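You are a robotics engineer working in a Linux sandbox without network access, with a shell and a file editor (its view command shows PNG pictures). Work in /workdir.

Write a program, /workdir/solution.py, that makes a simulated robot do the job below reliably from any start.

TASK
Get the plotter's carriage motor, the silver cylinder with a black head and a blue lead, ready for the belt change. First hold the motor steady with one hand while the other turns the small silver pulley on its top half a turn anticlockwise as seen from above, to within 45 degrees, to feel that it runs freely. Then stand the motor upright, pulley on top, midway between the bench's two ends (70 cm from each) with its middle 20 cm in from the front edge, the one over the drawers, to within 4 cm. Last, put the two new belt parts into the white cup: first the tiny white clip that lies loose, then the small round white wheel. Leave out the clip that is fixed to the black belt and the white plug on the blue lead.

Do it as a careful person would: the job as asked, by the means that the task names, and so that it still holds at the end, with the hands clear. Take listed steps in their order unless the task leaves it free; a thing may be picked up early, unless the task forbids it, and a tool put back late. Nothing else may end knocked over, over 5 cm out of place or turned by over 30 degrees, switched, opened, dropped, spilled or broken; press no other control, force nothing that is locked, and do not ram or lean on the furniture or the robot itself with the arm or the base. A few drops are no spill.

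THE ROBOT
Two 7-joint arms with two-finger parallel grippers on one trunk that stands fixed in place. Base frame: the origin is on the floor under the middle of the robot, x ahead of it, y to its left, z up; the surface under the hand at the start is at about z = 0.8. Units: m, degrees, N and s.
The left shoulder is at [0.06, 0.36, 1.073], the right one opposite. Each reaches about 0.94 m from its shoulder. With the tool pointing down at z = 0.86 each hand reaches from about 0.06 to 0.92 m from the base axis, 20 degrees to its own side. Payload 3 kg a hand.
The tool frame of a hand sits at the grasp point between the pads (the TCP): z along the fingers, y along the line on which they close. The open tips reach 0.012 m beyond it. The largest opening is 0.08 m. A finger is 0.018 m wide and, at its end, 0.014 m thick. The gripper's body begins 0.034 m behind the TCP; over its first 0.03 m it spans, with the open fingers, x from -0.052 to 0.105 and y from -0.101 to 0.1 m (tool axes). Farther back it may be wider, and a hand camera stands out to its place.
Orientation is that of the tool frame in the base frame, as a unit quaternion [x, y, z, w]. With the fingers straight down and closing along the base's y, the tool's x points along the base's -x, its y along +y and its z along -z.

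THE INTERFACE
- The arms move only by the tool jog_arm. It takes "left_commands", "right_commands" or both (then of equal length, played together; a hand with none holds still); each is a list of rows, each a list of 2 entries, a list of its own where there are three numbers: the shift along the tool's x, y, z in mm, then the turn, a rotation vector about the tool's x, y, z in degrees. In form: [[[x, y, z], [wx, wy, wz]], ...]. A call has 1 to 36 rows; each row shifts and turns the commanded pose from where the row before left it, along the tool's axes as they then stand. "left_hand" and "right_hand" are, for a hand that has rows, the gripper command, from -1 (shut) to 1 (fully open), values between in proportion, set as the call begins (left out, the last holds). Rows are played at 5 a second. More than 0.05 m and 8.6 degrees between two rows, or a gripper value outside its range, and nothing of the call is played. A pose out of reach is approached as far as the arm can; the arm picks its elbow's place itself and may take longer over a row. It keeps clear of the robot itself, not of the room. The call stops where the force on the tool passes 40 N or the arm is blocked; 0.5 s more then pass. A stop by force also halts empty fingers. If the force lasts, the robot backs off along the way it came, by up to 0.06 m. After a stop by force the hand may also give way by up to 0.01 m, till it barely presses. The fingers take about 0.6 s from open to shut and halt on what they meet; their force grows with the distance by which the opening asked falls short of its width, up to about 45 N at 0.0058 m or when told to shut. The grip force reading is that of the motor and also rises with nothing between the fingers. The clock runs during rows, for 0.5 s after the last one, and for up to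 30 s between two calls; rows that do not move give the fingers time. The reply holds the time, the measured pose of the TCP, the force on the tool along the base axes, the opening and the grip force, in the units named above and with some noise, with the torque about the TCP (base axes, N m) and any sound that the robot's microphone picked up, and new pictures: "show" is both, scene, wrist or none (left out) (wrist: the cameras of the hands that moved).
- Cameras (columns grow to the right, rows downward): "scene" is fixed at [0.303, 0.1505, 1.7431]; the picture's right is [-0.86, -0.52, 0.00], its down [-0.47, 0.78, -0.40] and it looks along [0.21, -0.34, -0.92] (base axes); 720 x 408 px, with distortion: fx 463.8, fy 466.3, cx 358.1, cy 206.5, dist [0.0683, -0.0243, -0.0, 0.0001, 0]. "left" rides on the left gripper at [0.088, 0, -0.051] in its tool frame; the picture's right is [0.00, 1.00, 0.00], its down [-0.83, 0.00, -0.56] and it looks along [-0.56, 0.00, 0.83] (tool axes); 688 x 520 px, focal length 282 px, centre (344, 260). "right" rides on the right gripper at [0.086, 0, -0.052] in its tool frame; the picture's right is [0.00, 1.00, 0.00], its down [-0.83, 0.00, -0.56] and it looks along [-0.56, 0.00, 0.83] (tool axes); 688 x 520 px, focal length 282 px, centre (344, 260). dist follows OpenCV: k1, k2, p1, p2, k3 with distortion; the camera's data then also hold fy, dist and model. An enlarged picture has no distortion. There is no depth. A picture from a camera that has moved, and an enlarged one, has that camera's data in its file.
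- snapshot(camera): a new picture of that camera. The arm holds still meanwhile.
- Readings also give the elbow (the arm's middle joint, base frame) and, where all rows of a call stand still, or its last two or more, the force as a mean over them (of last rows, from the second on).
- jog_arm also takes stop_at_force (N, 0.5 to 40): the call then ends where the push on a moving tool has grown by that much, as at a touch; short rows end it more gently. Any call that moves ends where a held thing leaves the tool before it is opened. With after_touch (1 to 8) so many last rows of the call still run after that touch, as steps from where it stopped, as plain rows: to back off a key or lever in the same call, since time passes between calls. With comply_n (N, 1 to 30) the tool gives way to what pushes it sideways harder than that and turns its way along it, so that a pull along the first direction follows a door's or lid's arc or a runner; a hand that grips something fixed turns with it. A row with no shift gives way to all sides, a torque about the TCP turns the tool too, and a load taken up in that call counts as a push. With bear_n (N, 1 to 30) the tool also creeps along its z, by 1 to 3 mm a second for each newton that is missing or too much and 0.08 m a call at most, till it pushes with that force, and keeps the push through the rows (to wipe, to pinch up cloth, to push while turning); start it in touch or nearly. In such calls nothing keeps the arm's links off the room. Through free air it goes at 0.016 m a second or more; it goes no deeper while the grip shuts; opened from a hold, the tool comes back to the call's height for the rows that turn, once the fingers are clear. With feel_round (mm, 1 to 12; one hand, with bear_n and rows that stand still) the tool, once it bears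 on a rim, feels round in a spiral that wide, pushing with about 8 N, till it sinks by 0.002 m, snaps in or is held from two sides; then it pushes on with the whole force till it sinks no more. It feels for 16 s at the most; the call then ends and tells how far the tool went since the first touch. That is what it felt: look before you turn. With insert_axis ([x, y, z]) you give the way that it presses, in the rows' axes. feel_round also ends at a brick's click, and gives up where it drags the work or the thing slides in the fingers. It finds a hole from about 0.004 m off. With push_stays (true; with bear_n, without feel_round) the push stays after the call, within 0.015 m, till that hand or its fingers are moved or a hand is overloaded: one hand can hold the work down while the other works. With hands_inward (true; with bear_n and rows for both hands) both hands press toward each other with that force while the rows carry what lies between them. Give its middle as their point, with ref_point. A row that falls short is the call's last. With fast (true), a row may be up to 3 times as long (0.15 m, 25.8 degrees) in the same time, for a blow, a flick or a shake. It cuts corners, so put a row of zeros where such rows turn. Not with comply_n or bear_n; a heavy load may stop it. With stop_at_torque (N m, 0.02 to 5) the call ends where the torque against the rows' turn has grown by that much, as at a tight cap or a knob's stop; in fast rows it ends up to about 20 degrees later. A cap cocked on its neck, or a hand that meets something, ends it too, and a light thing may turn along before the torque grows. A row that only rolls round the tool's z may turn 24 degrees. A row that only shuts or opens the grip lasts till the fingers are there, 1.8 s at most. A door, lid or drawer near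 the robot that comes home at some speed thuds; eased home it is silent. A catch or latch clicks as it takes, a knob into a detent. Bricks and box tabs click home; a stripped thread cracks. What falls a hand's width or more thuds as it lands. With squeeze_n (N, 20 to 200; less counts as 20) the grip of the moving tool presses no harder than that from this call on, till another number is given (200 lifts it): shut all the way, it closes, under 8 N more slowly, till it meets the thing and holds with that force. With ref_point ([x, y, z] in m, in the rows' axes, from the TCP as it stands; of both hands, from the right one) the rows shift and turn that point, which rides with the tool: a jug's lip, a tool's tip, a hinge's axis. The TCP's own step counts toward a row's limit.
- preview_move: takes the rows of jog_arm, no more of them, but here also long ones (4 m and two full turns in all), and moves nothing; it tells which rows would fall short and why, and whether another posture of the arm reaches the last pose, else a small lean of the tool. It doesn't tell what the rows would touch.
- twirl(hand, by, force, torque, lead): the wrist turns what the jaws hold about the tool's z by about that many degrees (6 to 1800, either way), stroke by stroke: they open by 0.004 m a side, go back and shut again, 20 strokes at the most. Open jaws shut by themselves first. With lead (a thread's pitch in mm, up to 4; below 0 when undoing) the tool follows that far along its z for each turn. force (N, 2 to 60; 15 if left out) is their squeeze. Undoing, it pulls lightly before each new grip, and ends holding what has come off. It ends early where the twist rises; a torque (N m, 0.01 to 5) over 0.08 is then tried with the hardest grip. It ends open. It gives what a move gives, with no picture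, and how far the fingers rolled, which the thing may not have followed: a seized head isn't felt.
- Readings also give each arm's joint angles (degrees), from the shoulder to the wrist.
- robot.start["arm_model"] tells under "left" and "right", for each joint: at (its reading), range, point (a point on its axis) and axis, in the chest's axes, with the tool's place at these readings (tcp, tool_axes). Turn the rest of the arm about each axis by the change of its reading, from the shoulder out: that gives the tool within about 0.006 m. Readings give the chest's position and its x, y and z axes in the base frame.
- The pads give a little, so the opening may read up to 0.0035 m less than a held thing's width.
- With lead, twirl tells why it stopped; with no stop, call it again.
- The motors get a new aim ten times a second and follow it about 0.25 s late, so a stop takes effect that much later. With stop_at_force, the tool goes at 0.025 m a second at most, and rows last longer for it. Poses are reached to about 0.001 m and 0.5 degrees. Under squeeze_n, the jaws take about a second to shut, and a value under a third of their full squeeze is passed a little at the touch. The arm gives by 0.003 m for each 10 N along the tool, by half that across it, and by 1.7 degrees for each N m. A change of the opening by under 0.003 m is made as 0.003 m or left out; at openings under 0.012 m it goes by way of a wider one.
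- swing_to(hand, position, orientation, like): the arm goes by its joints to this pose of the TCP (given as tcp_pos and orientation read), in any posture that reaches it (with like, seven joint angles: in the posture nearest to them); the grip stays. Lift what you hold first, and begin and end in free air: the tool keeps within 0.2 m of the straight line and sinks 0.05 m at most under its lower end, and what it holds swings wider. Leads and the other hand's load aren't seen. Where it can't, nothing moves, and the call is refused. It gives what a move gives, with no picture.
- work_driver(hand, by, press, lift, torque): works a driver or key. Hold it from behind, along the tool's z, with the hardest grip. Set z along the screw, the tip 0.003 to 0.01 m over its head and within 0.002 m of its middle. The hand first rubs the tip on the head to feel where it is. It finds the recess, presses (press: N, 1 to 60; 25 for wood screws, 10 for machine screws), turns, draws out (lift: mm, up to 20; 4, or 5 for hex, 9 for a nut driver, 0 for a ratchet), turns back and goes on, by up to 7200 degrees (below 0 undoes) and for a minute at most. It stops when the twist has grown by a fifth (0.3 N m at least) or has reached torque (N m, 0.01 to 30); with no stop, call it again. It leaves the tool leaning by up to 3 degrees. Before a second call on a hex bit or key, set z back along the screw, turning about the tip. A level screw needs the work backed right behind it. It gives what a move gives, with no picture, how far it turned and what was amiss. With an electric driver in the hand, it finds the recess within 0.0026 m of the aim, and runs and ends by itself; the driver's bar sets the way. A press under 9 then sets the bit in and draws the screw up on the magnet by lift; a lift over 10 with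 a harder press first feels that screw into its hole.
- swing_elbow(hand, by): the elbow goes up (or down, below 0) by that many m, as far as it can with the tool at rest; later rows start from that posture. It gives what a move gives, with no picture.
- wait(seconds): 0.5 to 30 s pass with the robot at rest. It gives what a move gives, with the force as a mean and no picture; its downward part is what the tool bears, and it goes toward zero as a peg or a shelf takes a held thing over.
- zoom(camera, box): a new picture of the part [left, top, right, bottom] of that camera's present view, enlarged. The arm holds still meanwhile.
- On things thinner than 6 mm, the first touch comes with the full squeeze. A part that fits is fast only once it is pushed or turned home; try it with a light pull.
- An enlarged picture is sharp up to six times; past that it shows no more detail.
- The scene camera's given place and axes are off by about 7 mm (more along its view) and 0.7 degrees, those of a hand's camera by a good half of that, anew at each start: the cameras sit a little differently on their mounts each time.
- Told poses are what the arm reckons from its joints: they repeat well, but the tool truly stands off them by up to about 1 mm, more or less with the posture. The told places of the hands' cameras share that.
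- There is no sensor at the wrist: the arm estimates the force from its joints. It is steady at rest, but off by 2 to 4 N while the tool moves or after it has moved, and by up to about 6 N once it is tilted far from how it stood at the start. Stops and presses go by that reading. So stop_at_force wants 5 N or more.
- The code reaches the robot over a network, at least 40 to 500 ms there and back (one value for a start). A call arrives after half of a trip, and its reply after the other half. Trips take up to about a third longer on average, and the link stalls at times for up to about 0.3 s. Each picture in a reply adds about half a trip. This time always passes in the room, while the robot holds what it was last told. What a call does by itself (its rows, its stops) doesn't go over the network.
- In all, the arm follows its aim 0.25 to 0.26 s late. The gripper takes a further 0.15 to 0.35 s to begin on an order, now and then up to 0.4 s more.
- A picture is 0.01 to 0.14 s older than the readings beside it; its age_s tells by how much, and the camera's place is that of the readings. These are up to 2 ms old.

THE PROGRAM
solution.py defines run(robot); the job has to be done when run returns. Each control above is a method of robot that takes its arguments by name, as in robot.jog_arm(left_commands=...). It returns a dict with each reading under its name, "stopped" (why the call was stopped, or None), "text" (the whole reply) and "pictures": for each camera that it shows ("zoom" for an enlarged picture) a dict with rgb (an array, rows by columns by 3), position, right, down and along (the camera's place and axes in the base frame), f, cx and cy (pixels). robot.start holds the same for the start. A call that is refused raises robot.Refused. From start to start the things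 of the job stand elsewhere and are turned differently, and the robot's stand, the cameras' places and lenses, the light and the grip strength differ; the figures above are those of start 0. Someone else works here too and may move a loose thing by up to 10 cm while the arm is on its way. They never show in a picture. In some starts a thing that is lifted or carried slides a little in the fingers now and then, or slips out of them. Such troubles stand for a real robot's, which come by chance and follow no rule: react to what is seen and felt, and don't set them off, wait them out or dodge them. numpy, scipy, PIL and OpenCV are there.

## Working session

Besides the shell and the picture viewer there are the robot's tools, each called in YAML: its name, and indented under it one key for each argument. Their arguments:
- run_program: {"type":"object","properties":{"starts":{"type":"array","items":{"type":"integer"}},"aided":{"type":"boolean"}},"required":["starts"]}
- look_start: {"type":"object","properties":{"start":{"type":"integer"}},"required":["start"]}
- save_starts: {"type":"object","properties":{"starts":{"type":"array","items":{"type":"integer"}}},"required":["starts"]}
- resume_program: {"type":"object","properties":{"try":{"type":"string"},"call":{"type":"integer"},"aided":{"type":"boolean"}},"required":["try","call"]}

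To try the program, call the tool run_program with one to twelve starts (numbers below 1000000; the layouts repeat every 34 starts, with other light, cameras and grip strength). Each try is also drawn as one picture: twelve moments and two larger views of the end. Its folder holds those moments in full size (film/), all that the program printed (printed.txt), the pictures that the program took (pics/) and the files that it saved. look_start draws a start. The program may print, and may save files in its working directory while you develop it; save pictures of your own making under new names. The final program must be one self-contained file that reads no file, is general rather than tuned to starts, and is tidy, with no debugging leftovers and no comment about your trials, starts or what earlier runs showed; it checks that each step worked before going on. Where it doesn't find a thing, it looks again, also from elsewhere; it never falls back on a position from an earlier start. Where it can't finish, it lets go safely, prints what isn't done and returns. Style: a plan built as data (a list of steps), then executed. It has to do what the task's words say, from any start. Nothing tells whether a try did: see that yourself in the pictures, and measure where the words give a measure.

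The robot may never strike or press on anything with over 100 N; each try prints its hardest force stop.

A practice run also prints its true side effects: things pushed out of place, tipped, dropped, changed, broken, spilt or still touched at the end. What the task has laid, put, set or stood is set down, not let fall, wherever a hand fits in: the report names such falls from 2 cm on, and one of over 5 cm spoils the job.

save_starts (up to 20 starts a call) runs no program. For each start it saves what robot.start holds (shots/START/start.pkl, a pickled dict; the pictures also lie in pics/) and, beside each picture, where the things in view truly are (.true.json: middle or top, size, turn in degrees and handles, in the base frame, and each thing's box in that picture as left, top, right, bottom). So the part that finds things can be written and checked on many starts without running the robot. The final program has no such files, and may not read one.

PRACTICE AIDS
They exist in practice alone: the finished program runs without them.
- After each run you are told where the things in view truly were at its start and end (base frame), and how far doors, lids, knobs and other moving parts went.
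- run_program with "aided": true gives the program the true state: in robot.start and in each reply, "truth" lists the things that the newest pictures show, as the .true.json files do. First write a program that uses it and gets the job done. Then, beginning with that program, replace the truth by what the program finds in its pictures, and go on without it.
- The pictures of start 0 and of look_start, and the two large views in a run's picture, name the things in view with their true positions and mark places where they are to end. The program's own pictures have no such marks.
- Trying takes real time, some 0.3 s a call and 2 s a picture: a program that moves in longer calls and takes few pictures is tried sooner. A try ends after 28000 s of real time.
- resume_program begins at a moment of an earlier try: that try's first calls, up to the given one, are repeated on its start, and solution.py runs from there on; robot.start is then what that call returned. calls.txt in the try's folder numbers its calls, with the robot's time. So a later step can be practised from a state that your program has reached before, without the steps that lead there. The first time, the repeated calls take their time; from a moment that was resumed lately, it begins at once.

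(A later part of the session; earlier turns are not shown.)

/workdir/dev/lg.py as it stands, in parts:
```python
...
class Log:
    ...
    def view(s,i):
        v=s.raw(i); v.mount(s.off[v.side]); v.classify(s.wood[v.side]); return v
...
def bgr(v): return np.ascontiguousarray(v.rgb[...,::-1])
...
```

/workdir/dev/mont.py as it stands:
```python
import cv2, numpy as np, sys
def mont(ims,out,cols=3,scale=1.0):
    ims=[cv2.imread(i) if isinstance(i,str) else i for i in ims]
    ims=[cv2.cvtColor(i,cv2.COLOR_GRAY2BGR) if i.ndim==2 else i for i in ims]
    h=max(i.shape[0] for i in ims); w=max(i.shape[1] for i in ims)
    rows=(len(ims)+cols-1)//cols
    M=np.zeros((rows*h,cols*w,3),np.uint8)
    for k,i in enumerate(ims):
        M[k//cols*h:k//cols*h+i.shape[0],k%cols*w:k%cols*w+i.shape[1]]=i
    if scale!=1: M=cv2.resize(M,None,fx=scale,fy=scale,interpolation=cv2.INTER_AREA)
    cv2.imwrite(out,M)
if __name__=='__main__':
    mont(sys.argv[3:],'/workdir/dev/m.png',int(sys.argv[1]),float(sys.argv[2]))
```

run_program:
  starts: [2,5,6,8,9,12,14,16,20,23,24,29]
  aided: true

```text
start 2: the program ran to its end; ended at 284 s after 170 calls; force stops 0; side effects: none; picture: runs/010_start2/film.png
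truly, at the start (base frame, m): carriage motor middle [0.697, -0.066, 0.859], turned -90.0 degrees; motor pulley middle [0.683, -0.056, 0.92], turned to -0.0 degrees (shut 0.0, open 360.0); service bench top [0.72, -0.03, 0.8], turned -90.0 degrees; spare belt clip middle [0.783, -0.074, 0.81], turned -44.0 degrees; rinsing cup middle [0.634, -0.25, 0.828], turned -44.0 degrees; spare idler pulley middle [0.611, 0.276, 0.807], turned 42.0 degrees; sponge middle [0.735, 0.25, 0.816]; right mount screw middle [0.69, -0.074, 0.908], turned -90.0 degrees; volts dial middle [0.894, 0.255, 0.861], turned to 0.0 degrees (shut 0.0, open 240.0); left mount screw middle [0.677, -0.034, 0.908], turned -90.0 degrees; tester power switch middle [0.889, 0.311, 0.855], turned to -12.0 degrees (shut -12.0, open 12.0); motor lead plug middle [0.542, 0.069, 0.806], turned 90.0 degrees; motor lead middle [0.661, 0.048, 0.803]; tension spring middle [0.736, -0.08, 0.912], turned -90.0 degrees; rear mount screw middle [0.714, -0.042, 0.908], turned -90.0 degrees; motor tester middle [0.915, 0.25, 0.829], turned -90.0 degrees
truly, at the end (base frame, m): carriage motor middle [0.616, -0.034, 0.859], turned -76.0 degrees; motor pulley middle [0.599, -0.027, 0.92], turned to 174.3 degrees (shut 0.0, open 360.0); service bench top [0.72, -0.03, 0.8], turned -90.0 degrees; spare belt clip middle [0.644, -0.266, 0.808], turned 124.0 degrees; rinsing cup middle [0.634, -0.251, 0.828], turned -44.0 degrees; spare idler pulley middle [0.628, -0.239, 0.811], turned -32.0 degrees; star screwdriver middle [0.534, -0.45, 0.813], turned -90.0 degrees; cover screw middle [0.57, -0.653, 0.807], turned -135.0 degrees; foam swab middle [0.597, -0.533, 0.806], turned -90.0 degrees; steel parts dish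 middle [0.58, -0.65, 0.813], turned -90.0 degrees; cover screw middle [0.589, -0.628, 0.807], turned -130.0 degrees; cover screw middle [0.59, -0.669, 0.807], turned 100.0 degrees
truly, parts that move: motor pulley turns from 0 (shut) to 360 (open) degrees: -0 at the start, -0.4 to 174.3 on the way, 174.3 at the end; volts dial turns from 0 (shut) to 240 (open) degrees: 0 at the start, 0 to 0 on the way, 0 at the end; tester power switch turns from -12 (shut) to 12 (open) degrees: -12 at the start, -12 to -12 on the way, -12 at the end; middle bench drawer slides from 0 (shut) to 330 (open) mm: 0 at the start, 0 to 0 on the way, 0 at the end
The job is done.
clock 284 calls 171 real 507

start 5: the program ran to its end; ended at 318 s after 165 calls; force stops 0; side effects: none; picture: runs/010_start5/film.png
truly, at the start (base frame, m): carriage motor middle [0.647, -0.066, 0.859], turned -90.0 degrees; motor pulley middle [0.633, -0.056, 0.92], turned to -0.0 degrees (shut 0.0, open 360.0); service bench top [0.67, -0.03, 0.8], turned -90.0 degrees; spare belt clip middle [0.718, -0.074, 0.81], turned 9.0 degrees; rinsing cup middle [0.66, -0.26, 0.828], turned 88.0 degrees; spare idler pulley middle [0.555, 0.056, 0.807], turned 30.0 degrees; left mount screw middle [0.627, -0.034, 0.908], turned -90.0 degrees; rear mount screw middle [0.664, -0.042, 0.908], turned -90.0 degrees; right mount screw middle [0.64, -0.074, 0.908], turned -90.0 degrees; tension spring middle [0.686, -0.08, 0.912], turned -90.0 degrees; motor lead middle [0.612, 0.05, 0.803]; sponge middle [0.685, 0.25, 0.816]; motor lead plug middle [0.492, 0.069, 0.806], turned 90.0 degrees; volts dial middle [0.844, 0.255, 0.861], turned to 0.0 degrees (shut 0.0, open 240.0); tester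 power switch middle [0.839, 0.311, 0.855], turned to -12.0 degrees (shut -12.0, open 12.0); star screwdriver middle [0.484, -0.45, 0.813], turned -90.0 degrees
truly, at the end (base frame, m): carriage motor middle [0.549, -0.04, 0.859], turned -90.0 degrees; motor pulley middle [0.535, -0.03, 0.92], turned to 178.8 degrees (shut 0.0, open 360.0); service bench top [0.67, -0.03, 0.8], turned -90.0 degrees; spare belt clip middle [0.656, -0.274, 0.814], turned -17.0 degrees; rinsing cup middle [0.66, -0.26, 0.828], turned 88.0 degrees; spare idler pulley middle [0.664, -0.247, 0.811], turned 5.0 degrees; star screwdriver middle [0.484, -0.45, 0.813], turned -90.0 degrees; cover screw middle [0.52, -0.653, 0.807], turned -135.0 degrees; foam swab middle [0.547, -0.533, 0.806], turned -90.0 degrees; steel parts dish middle [0.53, -0.65, 0.813], turned -90.0 degrees; cover screw middle [0.539, -0.628, 0.807], turned -130.0 degrees; felt oiler middle [0.628, -0.505, 0.807], turned -87.0 degrees
truly, parts that move: motor pulley turns from 0 (shut) to 360 (open) degrees: -0 at the start, -0.6 to 178.8 on the way, 178.8 at the end; volts dial turns from 0 (shut) to 240 (open) degrees: 0 at the start, 0 to 0 on the way, 0 at the end; tester power switch turns from -12 (shut) to 12 (open) degrees: -12 at the start, -12 to -12 on the way, -12 at the end; middle bench drawer slides from 0 (shut) to 330 (open) mm: 0 at the start, 0 to 0 on the way, 0 at the end
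The job is done.
clock 318 calls 166 real 540

start 6: the program ran to its end; ended at 268 s after 169 calls; force stops 0; side effects: none; picture: runs/010_start6/film.png
truly, at the start (base frame, m): carriage motor middle [0.648, -0.066, 0.859], turned -90.0 degrees; motor pulley middle [0.633, -0.056, 0.92], turned to -0.0 degrees (shut 0.0, open 360.0); service bench top [0.67, -0.03, 0.8], turned -90.0 degrees; spare belt clip middle [0.59, -0.41, 0.81], turned 9.0 degrees; rinsing cup middle [0.533, -0.302, 0.828], turned -116.0 degrees; spare idler pulley middle [0.552, 0.257, 0.807], turned -166.0 degrees; sponge middle [0.685, 0.25, 0.816]; star screwdriver middle [0.484, -0.45, 0.813], turned -90.0 degrees; volts dial middle [0.844, 0.255, 0.861], turned to 0.0 degrees (shut 0.0, open 240.0); left mount screw middle [0.627, -0.034, 0.908], turned -90.0 degrees; rear mount screw middle [0.664, -0.042, 0.908], turned -90.0 degrees; right mount screw middle [0.64, -0.074, 0.908], turned -90.0 degrees; felt oiler middle [0.628, -0.505, 0.807], turned -87.0 degrees; tester power switch middle [0.839, 0.311, 0.855], turned to -12.0 degrees (shut -12.0, open 12.0); tension spring middle [0.686, -0.079, 0.912], turned -90.0 degrees; motor lead middle [0.611, 0.048, 0.803]
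truly, at the end (base frame, m): carriage motor middle [0.55, -0.035, 0.859], turned -90.0 degrees; motor pulley middle [0.536, -0.025, 0.92], turned to 179.5 degrees (shut 0.0, open 360.0); service bench top [0.67, -0.03, 0.8], turned -90.0 degrees; spare belt clip middle [0.53, -0.31, 0.814], turned 14.0 degrees; rinsing cup middle [0.534, -0.301, 0.828], turned -115.0 degrees; spare idler pulley middle [0.545, -0.299, 0.811], turned 128.0 degrees; star screwdriver middle [0.484, -0.45, 0.813], turned -90.0 degrees; cover screw middle [0.52, -0.653, 0.807], turned -135.0 degrees; foam swab middle [0.548, -0.533, 0.806], turned -90.0 degrees; steel parts dish middle [0.53, -0.65, 0.813], turned -90.0 degrees; cover screw middle [0.539, -0.628, 0.807], turned -130.0 degrees; cover screw middle [0.54, -0.669, 0.807], turned 100.0 degrees; felt oiler middle [0.628, -0.505, 0.807], turned -87.0 degrees
truly, parts that move: motor pulley turns from 0 (shut) to 360 (open) degrees: -0 at the start, -0.3 to 179.5 on the way, 179.5 at the end; volts dial turns from 0 (shut) to 240 (open) degrees: 0 at the start, 0 to 0 on the way, 0 at the end; tester power switch turns from -12 (shut) to 12 (open) degrees: -12 at the start, -12 to -12 on the way, -12 at the end; middle bench drawer slides from 0 (shut) to 330 (open) mm: 0 at the start, 0 to 0 on the way, 0 at the end
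The job is done.
clock 268 calls 170 real 512

start 8: the program ran to its end; ended at 293 s after 177 calls; force stops 0; side effects: none; picture: runs/010_start8/film.png
truly, at the start (base frame, m): carriage motor middle [0.626, -0.084, 0.859], turned -104.0 degrees; motor pulley middle [0.614, -0.071, 0.92], turned to -0.0 degrees (shut 0.0, open 360.0); service bench top [0.67, -0.03, 0.8], turned -90.0 degrees; spare belt clip middle [0.466, 0.004, 0.81], turned 66.0 degrees; rinsing cup middle [0.523, -0.304, 0.828], turned 55.0 degrees; spare idler pulley middle [0.557, 0.12, 0.807], turned -31.0 degrees; left mount screw middle [0.613, -0.048, 0.908], turned -104.0 degrees; rear mount screw middle [0.647, -0.065, 0.908], turned -104.0 degrees; right mount screw middle [0.616, -0.09, 0.908], turned -104.0 degrees; tension spring middle [0.66, -0.106, 0.912], turned -104.0 degrees; star screwdriver middle [0.484, -0.45, 0.813], turned -90.0 degrees; motor lead plug middle [0.507, 0.084, 0.806], turned 76.0 degrees; sponge middle [0.685, 0.25, 0.816]; motor lead middle [0.617, 0.035, 0.803]; felt oiler middle [0.628, -0.505, 0.807], turned -87.0 degrees; foam swab middle [0.547, -0.533, 0.806], turned -90.0 degrees
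truly, at the end (base frame, m): carriage motor middle [0.561, -0.035, 0.859], turned -104.0 degrees; motor pulley middle [0.549, -0.022, 0.92], turned to 181.7 degrees (shut 0.0, open 360.0); service bench top [0.67, -0.03, 0.8], turned -90.0 degrees; spare belt clip middle [0.525, -0.319, 0.814], turned 29.0 degrees; rinsing cup middle [0.522, -0.306, 0.828], turned 54.0 degrees; spare idler pulley middle [0.528, -0.296, 0.811], turned -31.0 degrees; star screwdriver middle [0.484, -0.45, 0.813], turned -90.0 degrees; cover screw middle [0.52, -0.653, 0.807], turned -135.0 degrees; foam swab middle [0.547, -0.533, 0.806], turned -90.0 degrees; steel parts dish middle [0.53, -0.65, 0.813], turned -90.0 degrees; cover screw middle [0.539, -0.628, 0.807], turned -130.0 degrees; cover screw middle [0.54, -0.669, 0.807], turned 100.0 degrees; felt oiler middle [0.628, -0.505, 0.807], turned -87.0 degrees
truly, parts that move: motor pulley turns from 0 (shut) to 360 (open) degrees: -0 at the start, -9.9 to 181.7 on the way, 181.7 at the end; volts dial turns from 0 (shut) to 240 (open) degrees: 0 at the start, 0 to 0 on the way, 0 at the end; tester power switch turns from -12 (shut) to 12 (open) degrees: -12 at the start, -12 to -12 on the way, -12 at the end; middle bench drawer slides from 0 (shut) to 330 (open) mm: 0 at the start, 0 to 0 on the way, 0 at the end
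The job is done.
clock 293 calls 178 real 540

start 9: the program ran to its end; ended at 259 s after 164 calls; force stops 0; side effects: none; picture: runs/010_start9/film.png
truly, at the start (base frame, m): carriage motor middle [0.598, -0.066, 0.859], turned -90.0 degrees; motor pulley middle [0.583, -0.056, 0.92], turned to -0.0 degrees (shut 0.0, open 360.0); service bench top [0.62, -0.03, 0.8], turned -90.0 degrees; spare belt clip middle [0.46, -0.359, 0.81], turned 20.0 degrees; rinsing cup middle [0.567, -0.244, 0.828], turned -176.0 degrees; spare idler pulley middle [0.486, 0.052, 0.807], turned 167.0 degrees; left mount screw middle [0.577, -0.034, 0.908], turned -90.0 degrees; rear mount screw middle [0.614, -0.042, 0.908], turned -90.0 degrees; right mount screw middle [0.59, -0.074, 0.908], turned -90.0 degrees; tension spring middle [0.636, -0.079, 0.912], turned -90.0 degrees; motor lead middle [0.561, 0.048, 0.803]; motor lead plug middle [0.442, 0.069, 0.806], turned 90.0 degrees; sponge middle [0.635, 0.25, 0.816]; star screwdriver middle [0.434, -0.45, 0.813], turned -90.0 degrees; felt oiler middle [0.578, -0.505, 0.807], turned -87.0 degrees; volts dial middle [0.794, 0.255, 0.861], turned to 0.0 degrees (shut 0.0, open 240.0)
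truly, at the end (base frame, m): carriage motor middle [0.501, -0.046, 0.859], turned -90.0 degrees; motor pulley middle [0.486, -0.035, 0.92], turned to 180.1 degrees (shut 0.0, open 360.0); service bench top [0.62, -0.03, 0.8], turned -90.0 degrees; spare belt clip middle [0.572, -0.251, 0.814], turned 30.0 degrees; rinsing cup middle [0.567, -0.244, 0.828], turned -176.0 degrees; spare idler pulley middle [0.555, -0.249, 0.814], turned 91.0 degrees; star screwdriver middle [0.434, -0.45, 0.813], turned -90.0 degrees; foam swab middle [0.498, -0.533, 0.806], turned -90.0 degrees; cover screw middle [0.47, -0.653, 0.807], turned -135.0 degrees; cover screw middle [0.489, -0.628, 0.807], turned -130.0 degrees; steel parts dish middle [0.48, -0.65, 0.813], turned -90.0 degrees; cover screw middle [0.49, -0.669, 0.807], turned 100.0 degrees; felt oiler middle [0.578, -0.505, 0.807], turned -87.0 degrees
truly, parts that move: motor pulley turns from 0 (shut) to 360 (open) degrees: -0 at the start, -0.1 to 180.5 on the way, 180.1 at the end; volts dial turns from 0 (shut) to 240 (open) degrees: 0 at the start, 0 to 0 on the way, 0 at the end; tester power switch turns from -12 (shut) to 12 (open) degrees: -12 at the start, -12 to -12 on the way, -12 at the end; middle bench drawer slides from 0 (shut) to 330 (open) mm: 0 at the start, 0 to 0 on the way, 0 at the end; right bench drawer slides from 0 (shut) to 330 (open) mm: 0 at the start, 0 to 0 on the way, 0 at the end; left bench drawer slides from 0 (shut) to 330 (open) mm: 0 at the start, 0 to 0 on the way, 0 at the end
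The job is done.
clock 259 calls 165 real 490

start 12: the program ran to its end; ended at 269 s after 169 calls; force stops 0; side effects: none; picture: runs/010_start12/film.png
truly, at the start (base frame, m): carriage motor middle [0.648, -0.016, 0.859], turned -90.0 degrees; motor pulley middle [0.633, -0.006, 0.92], turned to -0.0 degrees (shut 0.0, open 360.0); service bench top [0.67, 0.02, 0.8], turned -90.0 degrees; spare belt clip middle [0.48, -0.346, 0.81], turned 94.0 degrees; rinsing cup middle [0.57, -0.316, 0.828], turned 19.0 degrees; spare idler pulley middle [0.559, 0.278, 0.807], turned -19.0 degrees; left mount screw middle [0.627, 0.016, 0.908], turned -90.0 degrees; star screwdriver middle [0.484, -0.4, 0.813], turned -90.0 degrees; rear mount screw middle [0.664, 0.008, 0.908], turned -90.0 degrees; right mount screw middle [0.64, -0.024, 0.908], turned -90.0 degrees; felt oiler middle [0.628, -0.455, 0.807], turned -87.0 degrees; tension spring middle [0.686, -0.029, 0.912], turned -90.0 degrees; foam swab middle [0.548, -0.483, 0.806], turned -90.0 degrees; motor lead plug middle [0.492, 0.119, 0.806], turned 90.0 degrees; motor lead middle [0.611, 0.098, 0.803]; sponge middle [0.685, 0.3, 0.816]
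truly, at the end (base frame, m): carriage motor middle [0.546, 0.018, 0.859], turned -90.0 degrees; motor pulley middle [0.532, 0.028, 0.92], turned to 171.0 degrees (shut 0.0, open 360.0); service bench top [0.67, 0.02, 0.8], turned -90.0 degrees; spare belt clip middle [0.577, -0.296, 0.814], turned -10.0 degrees; rinsing cup middle [0.57, -0.316, 0.828], turned 19.0 degrees; spare idler pulley middle [0.564, -0.319, 0.811], turned -44.0 degrees; cover screw middle [0.52, -0.603, 0.807], turned -135.0 degrees; steel parts dish middle [0.53, -0.6, 0.813], turned -90.0 degrees; cover screw middle [0.539, -0.578, 0.807], turned -130.0 degrees; cover screw middle [0.54, -0.619, 0.807], turned 100.0 degrees; foam swab middle [0.548, -0.483, 0.806], turned -90.0 degrees; star screwdriver middle [0.484, -0.4, 0.813], turned -90.0 degrees
truly, parts that move: motor pulley turns from 0 (shut) to 360 (open) degrees: -0 at the start, -1.2 to 171 on the way, 171 at the end; volts dial turns from 0 (shut) to 240 (open) degrees: 0 at the start, 0 to 0 on the way, 0 at the end; tester power switch turns from -12 (shut) to 12 (open) degrees: -12 at the start, -12 to -12 on the way, -12 at the end; middle bench drawer slides from 0 (shut) to 330 (open) mm: 0 at the start, 0 to 0 on the way, 0 at the end; right bench drawer slides from 0 (shut) to 330 (open) mm: 0 at the start, 0 to 0 on the way, 0 at the end; left bench drawer slides from 0 (shut) to 330 (open) mm: 0 at the start, 0 to 0 on the way, 0 at the end
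The job is done.
clock 269 calls 170 real 514

start 14: the program ran to its end; ended at 411 s after 217 calls; force stops 0; side effects: none; picture: runs/010_start14/film.png
truly, at the start (base frame, m): carriage motor middle [0.652, 0.002, 0.859], turned -97.0 degrees; motor pulley middle [0.639, 0.014, 0.92], turned to -0.0 degrees (shut 0.0, open 360.0); service bench top [0.67, 0.02, 0.8], turned -90.0 degrees; spare belt clip middle [0.574, -0.084, 0.81], turned -172.0 degrees; rinsing cup middle [0.738, -0.18, 0.828], turned 123.0 degrees; spare idler pulley middle [0.536, 0.269, 0.807], turned 132.0 degrees; left mount screw middle [0.636, 0.037, 0.908], turned -97.0 degrees; motor lead plug middle [0.515, 0.157, 0.806], turned 82.0 degrees; right mount screw middle [0.643, -0.005, 0.908], turned -97.0 degrees; tension spring middle [0.688, -0.016, 0.912], turned -97.0 degrees; motor lead middle [0.63, 0.12, 0.803]; sponge middle [0.685, 0.3, 0.816]; star screwdriver middle [0.484, -0.4, 0.813], turned -90.0 degrees
truly, at the end (base frame, m): carriage motor middle [0.551, 0.009, 0.859], turned -97.0 degrees; motor pulley middle [0.538, 0.021, 0.92], turned to 173.9 degrees (shut 0.0, open 360.0); service bench top [0.67, 0.02, 0.8], turned -90.0 degrees; spare belt clip middle [0.756, -0.179, 0.812], turned 167.0 degrees; rinsing cup middle [0.738, -0.18, 0.828], turned 123.0 degrees; spare idler pulley middle [0.741, -0.168, 0.814], turned 50.0 degrees; cover screw middle [0.52, -0.603, 0.807], turned -135.0 degrees; steel parts dish middle [0.53, -0.6, 0.813], turned -90.0 degrees; cover screw middle [0.539, -0.578, 0.807], turned -130.0 degrees; cover screw middle [0.54, -0.619, 0.807], turned 100.0 degrees; foam swab middle [0.548,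 -0.483, 0.806], turned -90.0 degrees; star screwdriver middle [0.484, -0.4, 0.813], turned -90.0 degrees
truly, parts that move: motor pulley turns from 0 (shut) to 360 (open) degrees: -0 at the start, -1.9 to 173.9 on the way, 173.9 at the end; volts dial turns from 0 (shut) to 240 (open) degrees: 0 at the start, 0 to 0 on the way, 0 at the end; tester power switch turns from -12 (shut) to 12 (open) degrees: -12 at the start, -12 to -12 on the way, -12 at the end; middle bench drawer slides from 0 (shut) to 330 (open) mm: 0 at the start, 0 to 0 on the way, 0 at the end; right bench drawer slides from 0 (shut) to 330 (open) mm: 0 at the start, 0 to 0 on the way, 0 at the end
put the clip into the cup: stopped in row 7 (right hand): the held thing left the tool; the commanded pose is now the measured one
The job is done.
clock 411 calls 218 real 662

start 16: the program ran to its end; ended at 314 s after 169 calls; force stops 0; side effects: none; picture: runs/010_start16/film.png
truly, at the start (base frame, m): carriage motor middle [0.599, -0.037, 0.859], turned -156.0 degrees; motor pulley middle [0.602, -0.02, 0.92], turned to -0.0 degrees (shut 0.0, open 360.0); service bench top [0.62, 0.02, 0.8], turned -90.0 degrees; spare belt clip middle [0.484, -0.292, 0.81], turned -2.0 degrees; rinsing cup middle [0.418, -0.208, 0.828], turned -148.0 degrees; spare idler pulley middle [0.517, 0.288, 0.807], turned -119.0 degrees; sponge middle [0.635, 0.3, 0.816]; volts dial middle [0.794, 0.305, 0.861], turned to 0.0 degrees (shut 0.0, open 240.0); tester power switch middle [0.789, 0.361, 0.855], turned to -12.0 degrees (shut -12.0, open 12.0); motor lead plug middle [0.658, 0.16, 0.806], turned 24.0 degrees; tension spring middle [0.603, -0.078, 0.912], turned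 -156.0 degrees; motor tester middle [0.815, 0.3, 0.829], turned -90.0 degrees; left mount screw middle [0.62, -0.005, 0.908], turned -156.0 degrees; star screwdriver middle [0.434, -0.4, 0.813], turned -90.0 degrees; right mount screw middle [0.589, -0.033, 0.908], turned -156.0 degrees; rear mount screw middle [0.628, -0.042, 0.908], turned -156.0 degrees
truly, at the end (base frame, m): carriage motor middle [0.503, -0.002, 0.859], turned -133.0 degrees; motor pulley middle [0.5, 0.015, 0.92], turned to 175.8 degrees (shut 0.0, open 360.0); service bench top [0.62, 0.02, 0.8], turned -90.0 degrees; spare belt clip middle [0.418, -0.217, 0.814], turned 10.0 degrees; rinsing cup middle [0.418, -0.208, 0.828], turned -148.0 degrees; spare idler pulley middle [0.425, -0.195, 0.811], turned -179.0 degrees; cover screw middle [0.47, -0.603, 0.807], turned -135.0 degrees; steel parts dish middle [0.48, -0.6, 0.813], turned -90.0 degrees; cover screw middle [0.489, -0.578, 0.807], turned -130.0 degrees; cover screw middle [0.49, -0.619, 0.807], turned 100.0 degrees; foam swab middle [0.498, -0.483, 0.806], turned -90.0 degrees; star screwdriver middle [0.434, -0.4, 0.813], turned -90.0 degrees; felt oiler middle [0.578, -0.455, 0.807], turned -87.0 degrees
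truly, parts that move: motor pulley turns from 0 (shut) to 360 (open) degrees: -0 at the start, -0.4 to 175.8 on the way, 175.8 at the end; volts dial turns from 0 (shut) to 240 (open) degrees: 0 at the start, 0 to 0 on the way, 0 at the end; tester power switch turns from -12 (shut) to 12 (open) degrees: -12 at the start, -12 to -12 on the way, -12 at the end; middle bench drawer slides from 0 (shut) to 330 (open) mm: 0 at the start, 0 to 0 on the way, 0 at the end; right bench drawer slides from 0 (shut) to 330 (open) mm: 0 at the start, 0 to 0 on the way, 0 at the end; left bench drawer slides from 0 (shut) to 330 (open) mm: 0 at the start, 0 to 0 on the way, 0 at the end
The job is done.
clock 314 calls 170 real 536

start 20: the program ran to its end; ended at 410 s after 218 calls; force stops 0; side effects: none; picture: runs/010_start20/film.png
truly, at the start (base frame, m): carriage motor middle [0.698, -0.035, 0.859], turned -72.0 degrees; motor pulley middle [0.681, -0.03, 0.92], turned to -0.0 degrees (shut 0.0, open 360.0); service bench top [0.72, -0.03, 0.8], turned -90.0 degrees; spare belt clip middle [0.695, -0.386, 0.81], turned -128.0 degrees; rinsing cup middle [0.631, -0.288, 0.828], turned -148.0 degrees; spare idler pulley middle [0.61, 0.243, 0.807], turned -156.0 degrees; star screwdriver middle [0.534, -0.45, 0.813], turned -90.0 degrees; left mount screw middle [0.669, -0.011, 0.908], turned -72.0 degrees; rear mount screw middle [0.706, -0.007, 0.908], turned -72.0 degrees; right mount screw middle [0.693, -0.045, 0.908], turned -72.0 degrees; tension spring middle [0.739, -0.036, 0.912], turned -72.0 degrees; foam swab middle [0.598, -0.533, 0.806], turned -90.0 degrees; felt oiler middle [0.678, -0.505, 0.807], turned -87.0 degrees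; motor lead middle [0.628, 0.061, 0.803]; sponge middle [0.735, 0.25, 0.816]; motor lead plug middle [0.508, 0.044, 0.806], turned 108.0 degrees
truly, at the end (base frame, m): carriage motor middle [0.606, -0.037, 0.859], turned -72.0 degrees; motor pulley middle [0.589, -0.032, 0.92], turned to 169.0 degrees (shut 0.0, open 360.0); service bench top [0.72, -0.03, 0.8], turned -90.0 degrees; spare belt clip middle [0.621, -0.286, 0.814], turned -111.0 degrees; rinsing cup middle [0.631, -0.289, 0.828], turned -149.0 degrees; spare idler pulley middle [0.643, -0.285, 0.811], turned -174.0 degrees; star screwdriver middle [0.534, -0.45, 0.813], turned -90.0 degrees; foam swab middle [0.598, -0.533, 0.806], turned -90.0 degrees; steel parts dish middle [0.58, -0.65, 0.813], turned -90.0 degrees; cover screw middle [0.589, -0.628, 0.807], turned -130.0 degrees; cover screw middle [0.59, -0.669, 0.807], turned 100.0 degrees
truly, parts that move: motor pulley turns from 0 (shut) to 360 (open) degrees: -0 at the start, -0.3 to 169 on the way, 169 at the end; volts dial turns from 0 (shut) to 240 (open) degrees: 0 at the start, 0 to 0 on the way, 0 at the end; tester power switch turns from -12 (shut) to 12 (open) degrees: -12 at the start, -12 to -12 on the way, -12 at the end; middle bench drawer slides from 0 (shut) to 330 (open) mm: 0 at the start, 0 to 0 on the way, 0 at the end; left bench drawer slides from 0 (shut) to 330 (open) mm: 0 at the start, 0 to 0 on the way, 0 at the end; right bench drawer slides from 0 (shut) to 330 (open) mm: 0 at the start, 0 to 0 on the way, 0 at the end
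put the wheel into the cup: the wheel is no longer where it was
The job is done.
clock 410 calls 219 real 668

start 23: the program ran to its end; ended at 444 s after 307 calls; force stops 0; side effects: none; picture: runs/010_start23/film.png
truly, at the start (base frame, m): carriage motor middle [0.648, -0.016, 0.859], turned -90.0 degrees; motor pulley middle [0.633, -0.006, 0.92], turned to -0.0 degrees (shut 0.0, open 360.0); service bench top [0.67, 0.02, 0.8], turned -90.0 degrees; spare belt clip middle [0.763, -0.106, 0.81], turned -28.0 degrees; rinsing cup middle [0.564, -0.265, 0.828], turned 139.0 degrees; spare idler pulley middle [0.551, 0.118, 0.807], turned -2.0 degrees; left mount screw middle [0.627, 0.016, 0.908], turned -90.0 degrees; rear mount screw middle [0.664, 0.008, 0.908], turned -90.0 degrees; right mount screw middle [0.64, -0.024, 0.908], turned -90.0 degrees; tension spring middle [0.686, -0.029, 0.912], turned -90.0 degrees; motor lead middle [0.61, 0.097, 0.803]; motor lead plug middle [0.492, 0.119, 0.806], turned 90.0 degrees; sponge middle [0.685, 0.3, 0.816]; star screwdriver middle [0.484, -0.4, 0.813], turned -90.0 degrees; felt oiler middle [0.628, -0.455, 0.807], turned -87.0 degrees; volts dial middle [0.844, 0.305, 0.861], turned to 0.0 degrees (shut 0.0, open 240.0)
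truly, at the end (base frame, m): carriage motor middle [0.547, 0.021, 0.859], turned -90.0 degrees; motor pulley middle [0.533, 0.031, 0.92], turned to 170.9 degrees (shut 0.0, open 360.0); service bench top [0.67, 0.02, 0.8], turned -90.0 degrees; spare belt clip middle [0.567, -0.253, 0.814], turned -29.0 degrees; rinsing cup middle [0.563, -0.263, 0.828], turned 140.0 degrees; spare idler pulley middle [0.548, 0.122, 0.807], turned -7.0 degrees; new yellow ink cartridge middle [0.95, -0.211, 0.836], turned 0.0 degrees; dusting brush middle [0.847, -0.171, 0.804], turned -88.0 degrees; new magenta ink cartridge middle [0.95, -0.18, 0.836], turned 0.0 degrees; new cyan ink cartridge middle [0.95, -0.149, 0.836], turned 0.0 degrees; new black ink cartridge middle [0.95, -0.118, 0.836], turned 0.0 degrees; cartridge tray middle [0.95, -0.165, 0.815], turned -90.0 degrees; oil pad tin middle [1.0, -0.29, 0.808], turned -90.0 degrees; tension spring middle [0.586, 0.007, 0.912], turned -90.0 degrees; felt oiler middle [0.628, -0.455, 0.807], turned -87.0 degrees; lid middle [0.985, 0.13, 0.943], turned -90.0 degrees
truly, parts that move: motor pulley turns from 0 (shut) to 360 (open) degrees: -0 at the start, -1.1 to 170.9 on the way, 170.9 at the end; volts dial turns from 0 (shut) to 240 (open) degrees: 0 at the start, 0 to 0 on the way, 0 at the end; tester power switch turns from -12 (shut) to 12 (open) degrees: -12 at the start, -12 to -12 on the way, -12 at the end; middle bench drawer slides from 0 (shut) to 330 (open) mm: 0 at the start, 0 to 0 on the way, 0 at the end; right bench drawer slides from 0 (shut) to 330 (open) mm: 0 at the start, 0 to 0 on the way, 0 at the end
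put the wheel into the cup: the hand met something on its way to the wheel
put the wheel into the cup: the hand met something on its way to the wheel
put the wheel into the cup: the hand met something on its way to the wheel
put the wheel into the cup: the hand met something on its way to the wheel
put the wheel into the cup: the hand met something on its way to the wheel
put the wheel into the cup: the fingers did not close on the wheel
put the wheel into the cup: the hand met something on its way to the wheel
put the wheel into the cup: the hand met something on its way to the wheel
Not done: put the wheel into the cup; see that the motor still stands at its place; get the hands clear
clock 444 calls 308 real 734

start 24: the program ran to its end; ended at 272 s after 164 calls; force stops 0; side effects: none; picture: runs/010_start24/film.png
truly, at the start (base frame, m): carriage motor middle [0.647, -0.066, 0.859], turned -90.0 degrees; motor pulley middle [0.633, -0.056, 0.92], turned to -0.0 degrees (shut 0.0, open 360.0); service bench top [0.67, -0.03, 0.8], turned -90.0 degrees; spare belt clip middle [0.548, -0.111, 0.81], turned -136.0 degrees; rinsing cup middle [0.729, -0.213, 0.828], turned 92.0 degrees; spare idler pulley middle [0.556, 0.065, 0.807], turned -65.0 degrees; star screwdriver middle [0.484, -0.45, 0.813], turned -90.0 degrees; right mount screw middle [0.64, -0.074, 0.908], turned -90.0 degrees; tension spring middle [0.686, -0.08, 0.912], turned -90.0 degrees; felt oiler middle [0.628, -0.505, 0.807], turned -87.0 degrees; sponge middle [0.685, 0.25, 0.816]; left mount screw middle [0.627, -0.034, 0.908], turned -90.0 degrees; rear mount screw middle [0.664, -0.042, 0.908], turned -90.0 degrees; motor lead plug middle [0.492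, 0.069, 0.806], turned 90.0 degrees; foam swab middle [0.547, -0.533, 0.806], turned -90.0 degrees; motor lead middle [0.612, 0.054, 0.803]
truly, at the end (base frame, m): carriage motor middle [0.551, -0.035, 0.859], turned -90.0 degrees; motor pulley middle [0.537, -0.025, 0.92], turned to 169.2 degrees (shut 0.0, open 360.0); service bench top [0.67, -0.03, 0.8], turned -90.0 degrees; rinsing cup middle [0.729, -0.213, 0.828], turned 92.0 degrees; spare idler pulley middle [0.725, -0.212, 0.832], turned -93.0 degrees; star screwdriver middle [0.484, -0.45, 0.813], turned -90.0 degrees; cover screw middle [0.52, -0.653, 0.807], turned -135.0 degrees; foam swab middle [0.547, -0.533, 0.806], turned -90.0 degrees; steel parts dish middle [0.53, -0.65, 0.813], turned -90.0 degrees; cover screw middle [0.539, -0.628, 0.807], turned -130.0 degrees; cover screw middle [0.54, -0.669, 0.807], turned 100.0 degrees; felt oiler middle [0.628, -0.505, 0.807], turned -87.0 degrees
truly, parts that move: motor pulley turns from 0 (shut) to 360 (open) degrees: -0 at the start, -1.6 to 169.2 on the way, 169.2 at the end; volts dial turns from 0 (shut) to 240 (open) degrees: 0 at the start, 0 to 0 on the way, 0 at the end; tester power switch turns from -12 (shut) to 12 (open) degrees: -12 at the start, -12 to -12 on the way, -12 at the end; middle bench drawer slides from 0 (shut) to 330 (open) mm: 0 at the start, 0 to 0 on the way, 0 at the end; right bench drawer slides from 0 (shut) to 330 (open) mm: 0 at the start, 0 to 0 on the way, 0 at the end
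The job is done.
clock 272 calls 165 real 511

start 29: the program ran to its end; ended at 347 s after 174 calls; force stops 0; side effects: none; picture: runs/010_start29/film.png
truly, at the start (base frame, m): carriage motor middle [0.598, -0.066, 0.859], turned -90.0 degrees; motor pulley middle [0.583, -0.056, 0.92], turned to -0.0 degrees (shut 0.0, open 360.0); service bench top [0.62, -0.03, 0.8], turned -90.0 degrees; spare belt clip middle [0.571, -0.287, 0.81], turned -63.0 degrees; rinsing cup middle [0.611, -0.194, 0.828], turned 128.0 degrees; spare idler pulley middle [0.49, 0.068, 0.807], turned -88.0 degrees; left mount screw middle [0.577, -0.034, 0.908], turned -90.0 degrees; rear mount screw middle [0.614, -0.042, 0.908], turned -90.0 degrees; right mount screw middle [0.59, -0.074, 0.908], turned -90.0 degrees; tension spring middle [0.636, -0.079, 0.912], turned -90.0 degrees; motor lead middle [0.559, 0.05, 0.808]; motor lead plug middle [0.442, 0.069, 0.806], turned 90.0 degrees; sponge middle [0.635, 0.25, 0.816]; star screwdriver middle [0.434, -0.45, 0.813], turned -90.0 degrees; volts dial middle [0.794, 0.255, 0.861], turned to 0.0 degrees (shut 0.0, open 240.0); felt oiler middle [0.578, -0.505, 0.807], turned -87.0 degrees
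truly, at the end (base frame, m): carriage motor middle [0.502, -0.033, 0.859], turned -90.0 degrees; motor pulley middle [0.487, -0.023, 0.92], turned to 176.4 degrees (shut 0.0, open 360.0); service bench top [0.62, -0.03, 0.8], turned -90.0 degrees; spare belt clip middle [0.672, -0.143, 0.814], turned -51.0 degrees; rinsing cup middle [0.66, -0.154, 0.828], turned 130.0 degrees; spare idler pulley middle [0.657, -0.159, 0.814], turned -42.0 degrees; star screwdriver middle [0.434, -0.45, 0.813], turned -90.0 degrees; foam swab middle [0.498, -0.533, 0.806], turned -90.0 degrees; cover screw middle [0.47, -0.653, 0.807], turned -135.0 degrees; cover screw middle [0.489, -0.628, 0.807], turned -130.0 degrees; steel parts dish middle [0.48, -0.65, 0.813], turned -90.0 degrees; cover screw middle [0.49, -0.669, 0.807], turned 100.0 degrees; felt oiler middle [0.578, -0.505, 0.807], turned -87.0 degrees
truly, parts that move: motor pulley turns from 0 (shut) to 360 (open) degrees: -0 at the start, -0.5 to 176.5 on the way, 176.4 at the end; volts dial turns from 0 (shut) to 240 (open) degrees: 0 at the start, 0 to 0 on the way, 0 at the end; tester power switch turns from -12 (shut) to 12 (open) degrees: -12 at the start, -12 to -12 on the way, -12 at the end; middle bench drawer slides from 0 (shut) to 330 (open) mm: 0 at the start, 0 to 0 on the way, 0 at the end
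The job is done.
clock 347 calls 175 real 593
```

```bash
cd /workdir/runs; grep -v -E "as_part|preview| open | find " 010_start23/log.txt | cut -c1-200 | sed -n '/locate_part _ wheel/,$p' | head -24; echo; grep -v -E "as_part|preview| find " 010_start24/log.txt | cut -c1-200 | sed -n '/pick _ clip/,$p' | head -40; grep -h locate_cup 010*/log.txt | sed -E 's/.*area ([0-9]+).*/\1/' | tr '\n' ' '
```

```text
[150 244s] locate_part _ wheel -> (T(0.8479,-0.2124,97,s0.57),<384>) 
[162 259s] STOP stopped in row 12 (right hand): the force on the tool changed by as much as was asked; the commanded pose now 
[162 259s] creep right P(0.847,-0.215,0.817,f52,p12) -> True at P(0.847,-0.216,0.823,f53,p12) w 0.0422 F [0.0, -1.4, 3.3]
[162 259s] pick RAISED Failed('the hand met something on its way to the wheel')
[165 266s] let_go _ -> None 
[168 268s] locate _ cup _ T(0.5629,-0.2615,0,s0.90) -> (T(0.5629,-0.2615,0,s0.91),right,_) 
[169 268s] locate_cup _ -> None area 188 at [0.004 0.011]
[173 272s] locate_part _ wheel -> (T(0.8485,-0.2108,97,s0.58),<387>) 
[181 283s]    TRUTH dusting brush [0.844, -0.171, 0.804] -83.0 0 moved 2
[181 283s] STOP stopped in row 13 (right hand): the force on the tool changed by as much as was asked; the commanded pose now 
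[181 283s] creep right P(0.845,-0.208,0.818,f-218,p-35) -> True at P(0.843,-0.207,0.824,f-218,p-35) w 0.0422 F [-0.9, -1.5, 1.5]
[181 283s] pick RAISED Failed('the hand met something on its way to the wheel')
[184 289s] let_go _ -> None 
[187 292s] locate _ cup _ T(0.5629,-0.2615,0,s0.91) -> (T(0.5609,-0.2625,0,s0.91),right,_) 
[188 292s] locate_cup _ -> None area 187 at [0.004 0.011]
[192 295s] locate_part _ wheel -> (T(0.8447,-0.2121,97,s0.55),<386>) 
[200 307s] STOP stopped in row 12 (right hand): the force on the tool changed by as much as was asked; the commanded pose now 
[200 307s] creep right P(0.844,-0.216,0.817,f67,p12) -> True at P(0.843,-0.217,0.823,f67,p12) w 0.0422 F [1.8, 0.6, 2.9]
[200 307s] pick RAISED Failed('the hand met something on its way to the wheel')
[203 313s] let_go _ -> None 
[206 316s] locate _ cup _ T(0.5609,-0.2625,0,s0.91) -> (T(0.5629,-0.2615,0,s0.90),right,_) 
[207 316s] locate_cup _ -> None area 188 at [0.004 0.011]
[211 320s] locate_part _ wheel -> (T(0.8447,-0.2124,96,s0.57),<394>) 
[220 333s] STOP stopped in row 12 (right hand): the force on the tool changed by as much as was asked; the commanded pose now 

[120 201s] pick _ clip T(0.5455,-0.1125,134,s0.96) [] -> right 
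[122 206s]    TRUTH spare belt clip [0.725, -0.21, 0.881] -150.0 27 moved 215
[122 206s] carry _ right [14 P(0.571,-0.138,0.863,f-46,p-35)..P(0.724,-0.211,0.890,f-60,p-8)] -> None top 0.890 w 0.0080 at P(0.726,-0.211,0.890,f-60,p-8)
[122 206s] carry_to _ right [8 P(0.720,-0.204,0.830,f-60,p-8)..P(0.737,-0.219,0.830,f-20,p8)] <16144> -> P(0.720,-0.204,0.830,f-60,p-8) 
[124 210s]    TRUTH spare belt clip [0.721, -0.202, 0.822] -150.0 27 moved 60
[124 210s] creep right P(0.721,-0.202,0.830,f-60,p-8) -> False at P(0.722,-0.202,0.831,f-60,p-8) w 0.0080 F [-0.7, -0.2, 1.2]
[125 211s]    TRUTH spare belt clip [0.725, -0.208, 0.814] -150.0 0 moved 11
[125 211s] open right 0.0120 -> None at P(0.722,-0.202,0.831,f-60,p-8) w 0.0120 F [-0.7, -0.1, 0.9]
[127 215s] open right 0.0300 -> None at P(0.724,-0.206,0.861,f-60,p-8) w 0.0300 F [-0.2, -0.1, -2.6]
[131 219s] locate _ cup _ T(0.7261,-0.2145,0,s0.94) -> (T(0.7261,-0.2145,0,s0.93),right,_) 
[132 219s] locate_cup _ -> None area 173 at [-0.004  0.004]
[135 220s] locate _ cup _ T(0.7261,-0.2145,0,s0.93) -> (T(0.7261,-0.2135,0,s0.93),right,_) 
[136 220s] locate_cup _ -> None area 186 at [-0.004  0.004]
[140 223s] locate_part _ wheel -> (T(0.5542,0.0634,63,s0.94),<226>) 
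[142 230s] open right 0.0420 -> None at P(0.589,0.010,0.992,f-60,p-20) w 0.0420 F [0.7, -0.8, 0.6]
[146 237s] creep right P(0.554,0.064,0.815,f-72,p0) -> False at P(0.554,0.064,0.816,f-72,p-0) w 0.0420 F [0.1, -0.9, 1.8]
[147 241s]    TRUTH spare idler pulley [0.553, 0.064, 0.807] -64.0 0 moved 3
[147 241s] shut right 25 -> 0.0152 at P(0.554,0.064,0.816,f-72,p-0) w 0.0152 F [0.0, -0.6, 1.8]
[147 241s] pick _ wheel T(0.5542,0.0634,63,s0.94) <226> -> right 
[149 250s]    TRUTH spare idler pulley [0.724, -0.213, 0.873] -93.0 0 moved 332
[149 250s] carry _ right [26 P(0.554,0.064,0.815,f-72,p-0)..P(0.726,-0.214,0.882,f-100,p0)] -> None top 0.884 w 0.0152 at P(0.725,-0.214,0.882,f-100,p-0)
[149 250s] carry_to _ right [8 P(0.726,-0.214,0.842,f-100,p0)..P(0.728,-0.206,0.845,f-100,p-15)] <15891> -> P(0.726,-0.214,0.842,f-100,p0) 
[151 253s]    TRUTH spare idler pulley [0.725, -0.212, 0.833] -93.0 0 moved 40
[151 253s] creep right P(0.727,-0.213,0.842,f-100,p0) -> False at P(0.726,-0.213,0.842,f-100,p-0) w 0.0152 F [-0.7, -1.2, 2.3]
[152 254s] open right 0.0192 -> None at P(0.726,-0.213,0.842,f-100,p-0) w 0.0192 F [-1.0, -1.1, 2.5]
[154 257s] open right 0.0300 -> None at P(0.726,-0.213,0.848,f-100,p-0) w 0.0300 F [-0.7, -1.1, -1.4]
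[158 261s] locate _ cup _ T(0.7261,-0.2135,0,s0.93) -> (T(0.7261,-0.2145,0,s0.92),right,_) 
[159 261s] locate_cup _ -> None area 616 at [-0.003  0.   ]
[162 264s] locate _ motor _ T(0.5365,-0.0258,-2,s0.81) <72> -> (T(0.5345,-0.0258,0,s0.82),right,_) 
0 0 167 156 890 0 0 0 238 229 852 0 0 112 138 807 0 0 231 241 1070 0 0 202 200 273 997 0 0 182 189 188 187 188 185 178 188 202 0 0 173 186 616 0 0 209 218 831 0 0 157 162 910 0 0 206 196 817 0 0 149 131 945 0 0 148 146 658 
```

```bash
cd /workdir/runs; grep -E "survey" 010_start23/log.txt | cut -c1-600; awk -F'[[ ]' '$2>=134 && $2<=150' 010_start23/log.txt | grep -v preview| cut -c1-220; cd ../dev; python3 - <<'E'
from lg import *
g=Log('010_start23')
idx=[i for i in range(134,151) if g.L[i][0] in('zoom','snapshot')]; print(idx)
ims=[]
for i in idx[-6:]:
    v=g.view(i); ims+=[bgr(v),cv2.cvtColor((np.where(v.free,v.looks['white'],0.3)*255).astype(np.uint8),8)]
ims=[cv2.resize(i,(688,520)) for i in ims]
mont(ims,'m.png',4,0.55)
E
```

```text
[25 29s] survey _ -> None bench [0.3419 0.0215] blobs [0.652 0.048]x2 [0.62  0.134]x1 [0.581 0.105]x1 [0.554 0.118]x2 [0.522 0.128]x2 [0.65  0.123]x1 [0.496 0.122]x6 [ 0.763 -0.105]x2 [ 0.55  -0.526]x2 [ 0.849 -0.214]x1 [0.722 0.085]x1 [0.525 0.111]x1 [ 0.846 -0.194]x2
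[135 229s] find _ T(0.5629,-0.2625,0,s0.90) 0.1300 (0) -> T(0.5629,-0.2615,0,s0.90) 
[135 229s] locate _ cup _ T(0.5629,-0.2625,0,s0.90) -> (T(0.5629,-0.2615,0,s0.90),right,_) 
[136 229s] locate_cup _ -> None area 189 at [0.005 0.011]
[139 234s] as_part ([0.546  0.1205],147.2648,[0.0297 0.0242],28.6433,16.7147,0.1114,1) wheel T(0.5344,0.0294,-2,s0.82) -> None 
[140 234s] as_part ([0.4792 0.1181],5.5275,[0.0185 0.0123],11.6894,3.6686,0.0380,1) wheel T(0.5344,0.0294,-2,s0.82) -> None 
[150 244s] as_part ([ 0.8479 -0.2124],97.4314,[0.0239 0.023 ],128.4180,0.0075,0.3285,1) wheel T(0.5344,0.0294,-2,s0.82) -> T(0.8479,-0.2124,97,s0.57) 
[150 244s] locate_part _ wheel -> (T(0.8479,-0.2124,97,s0.57),<384>) 
[135, 136, 139, 140, 143, 146, 149, 150]
```

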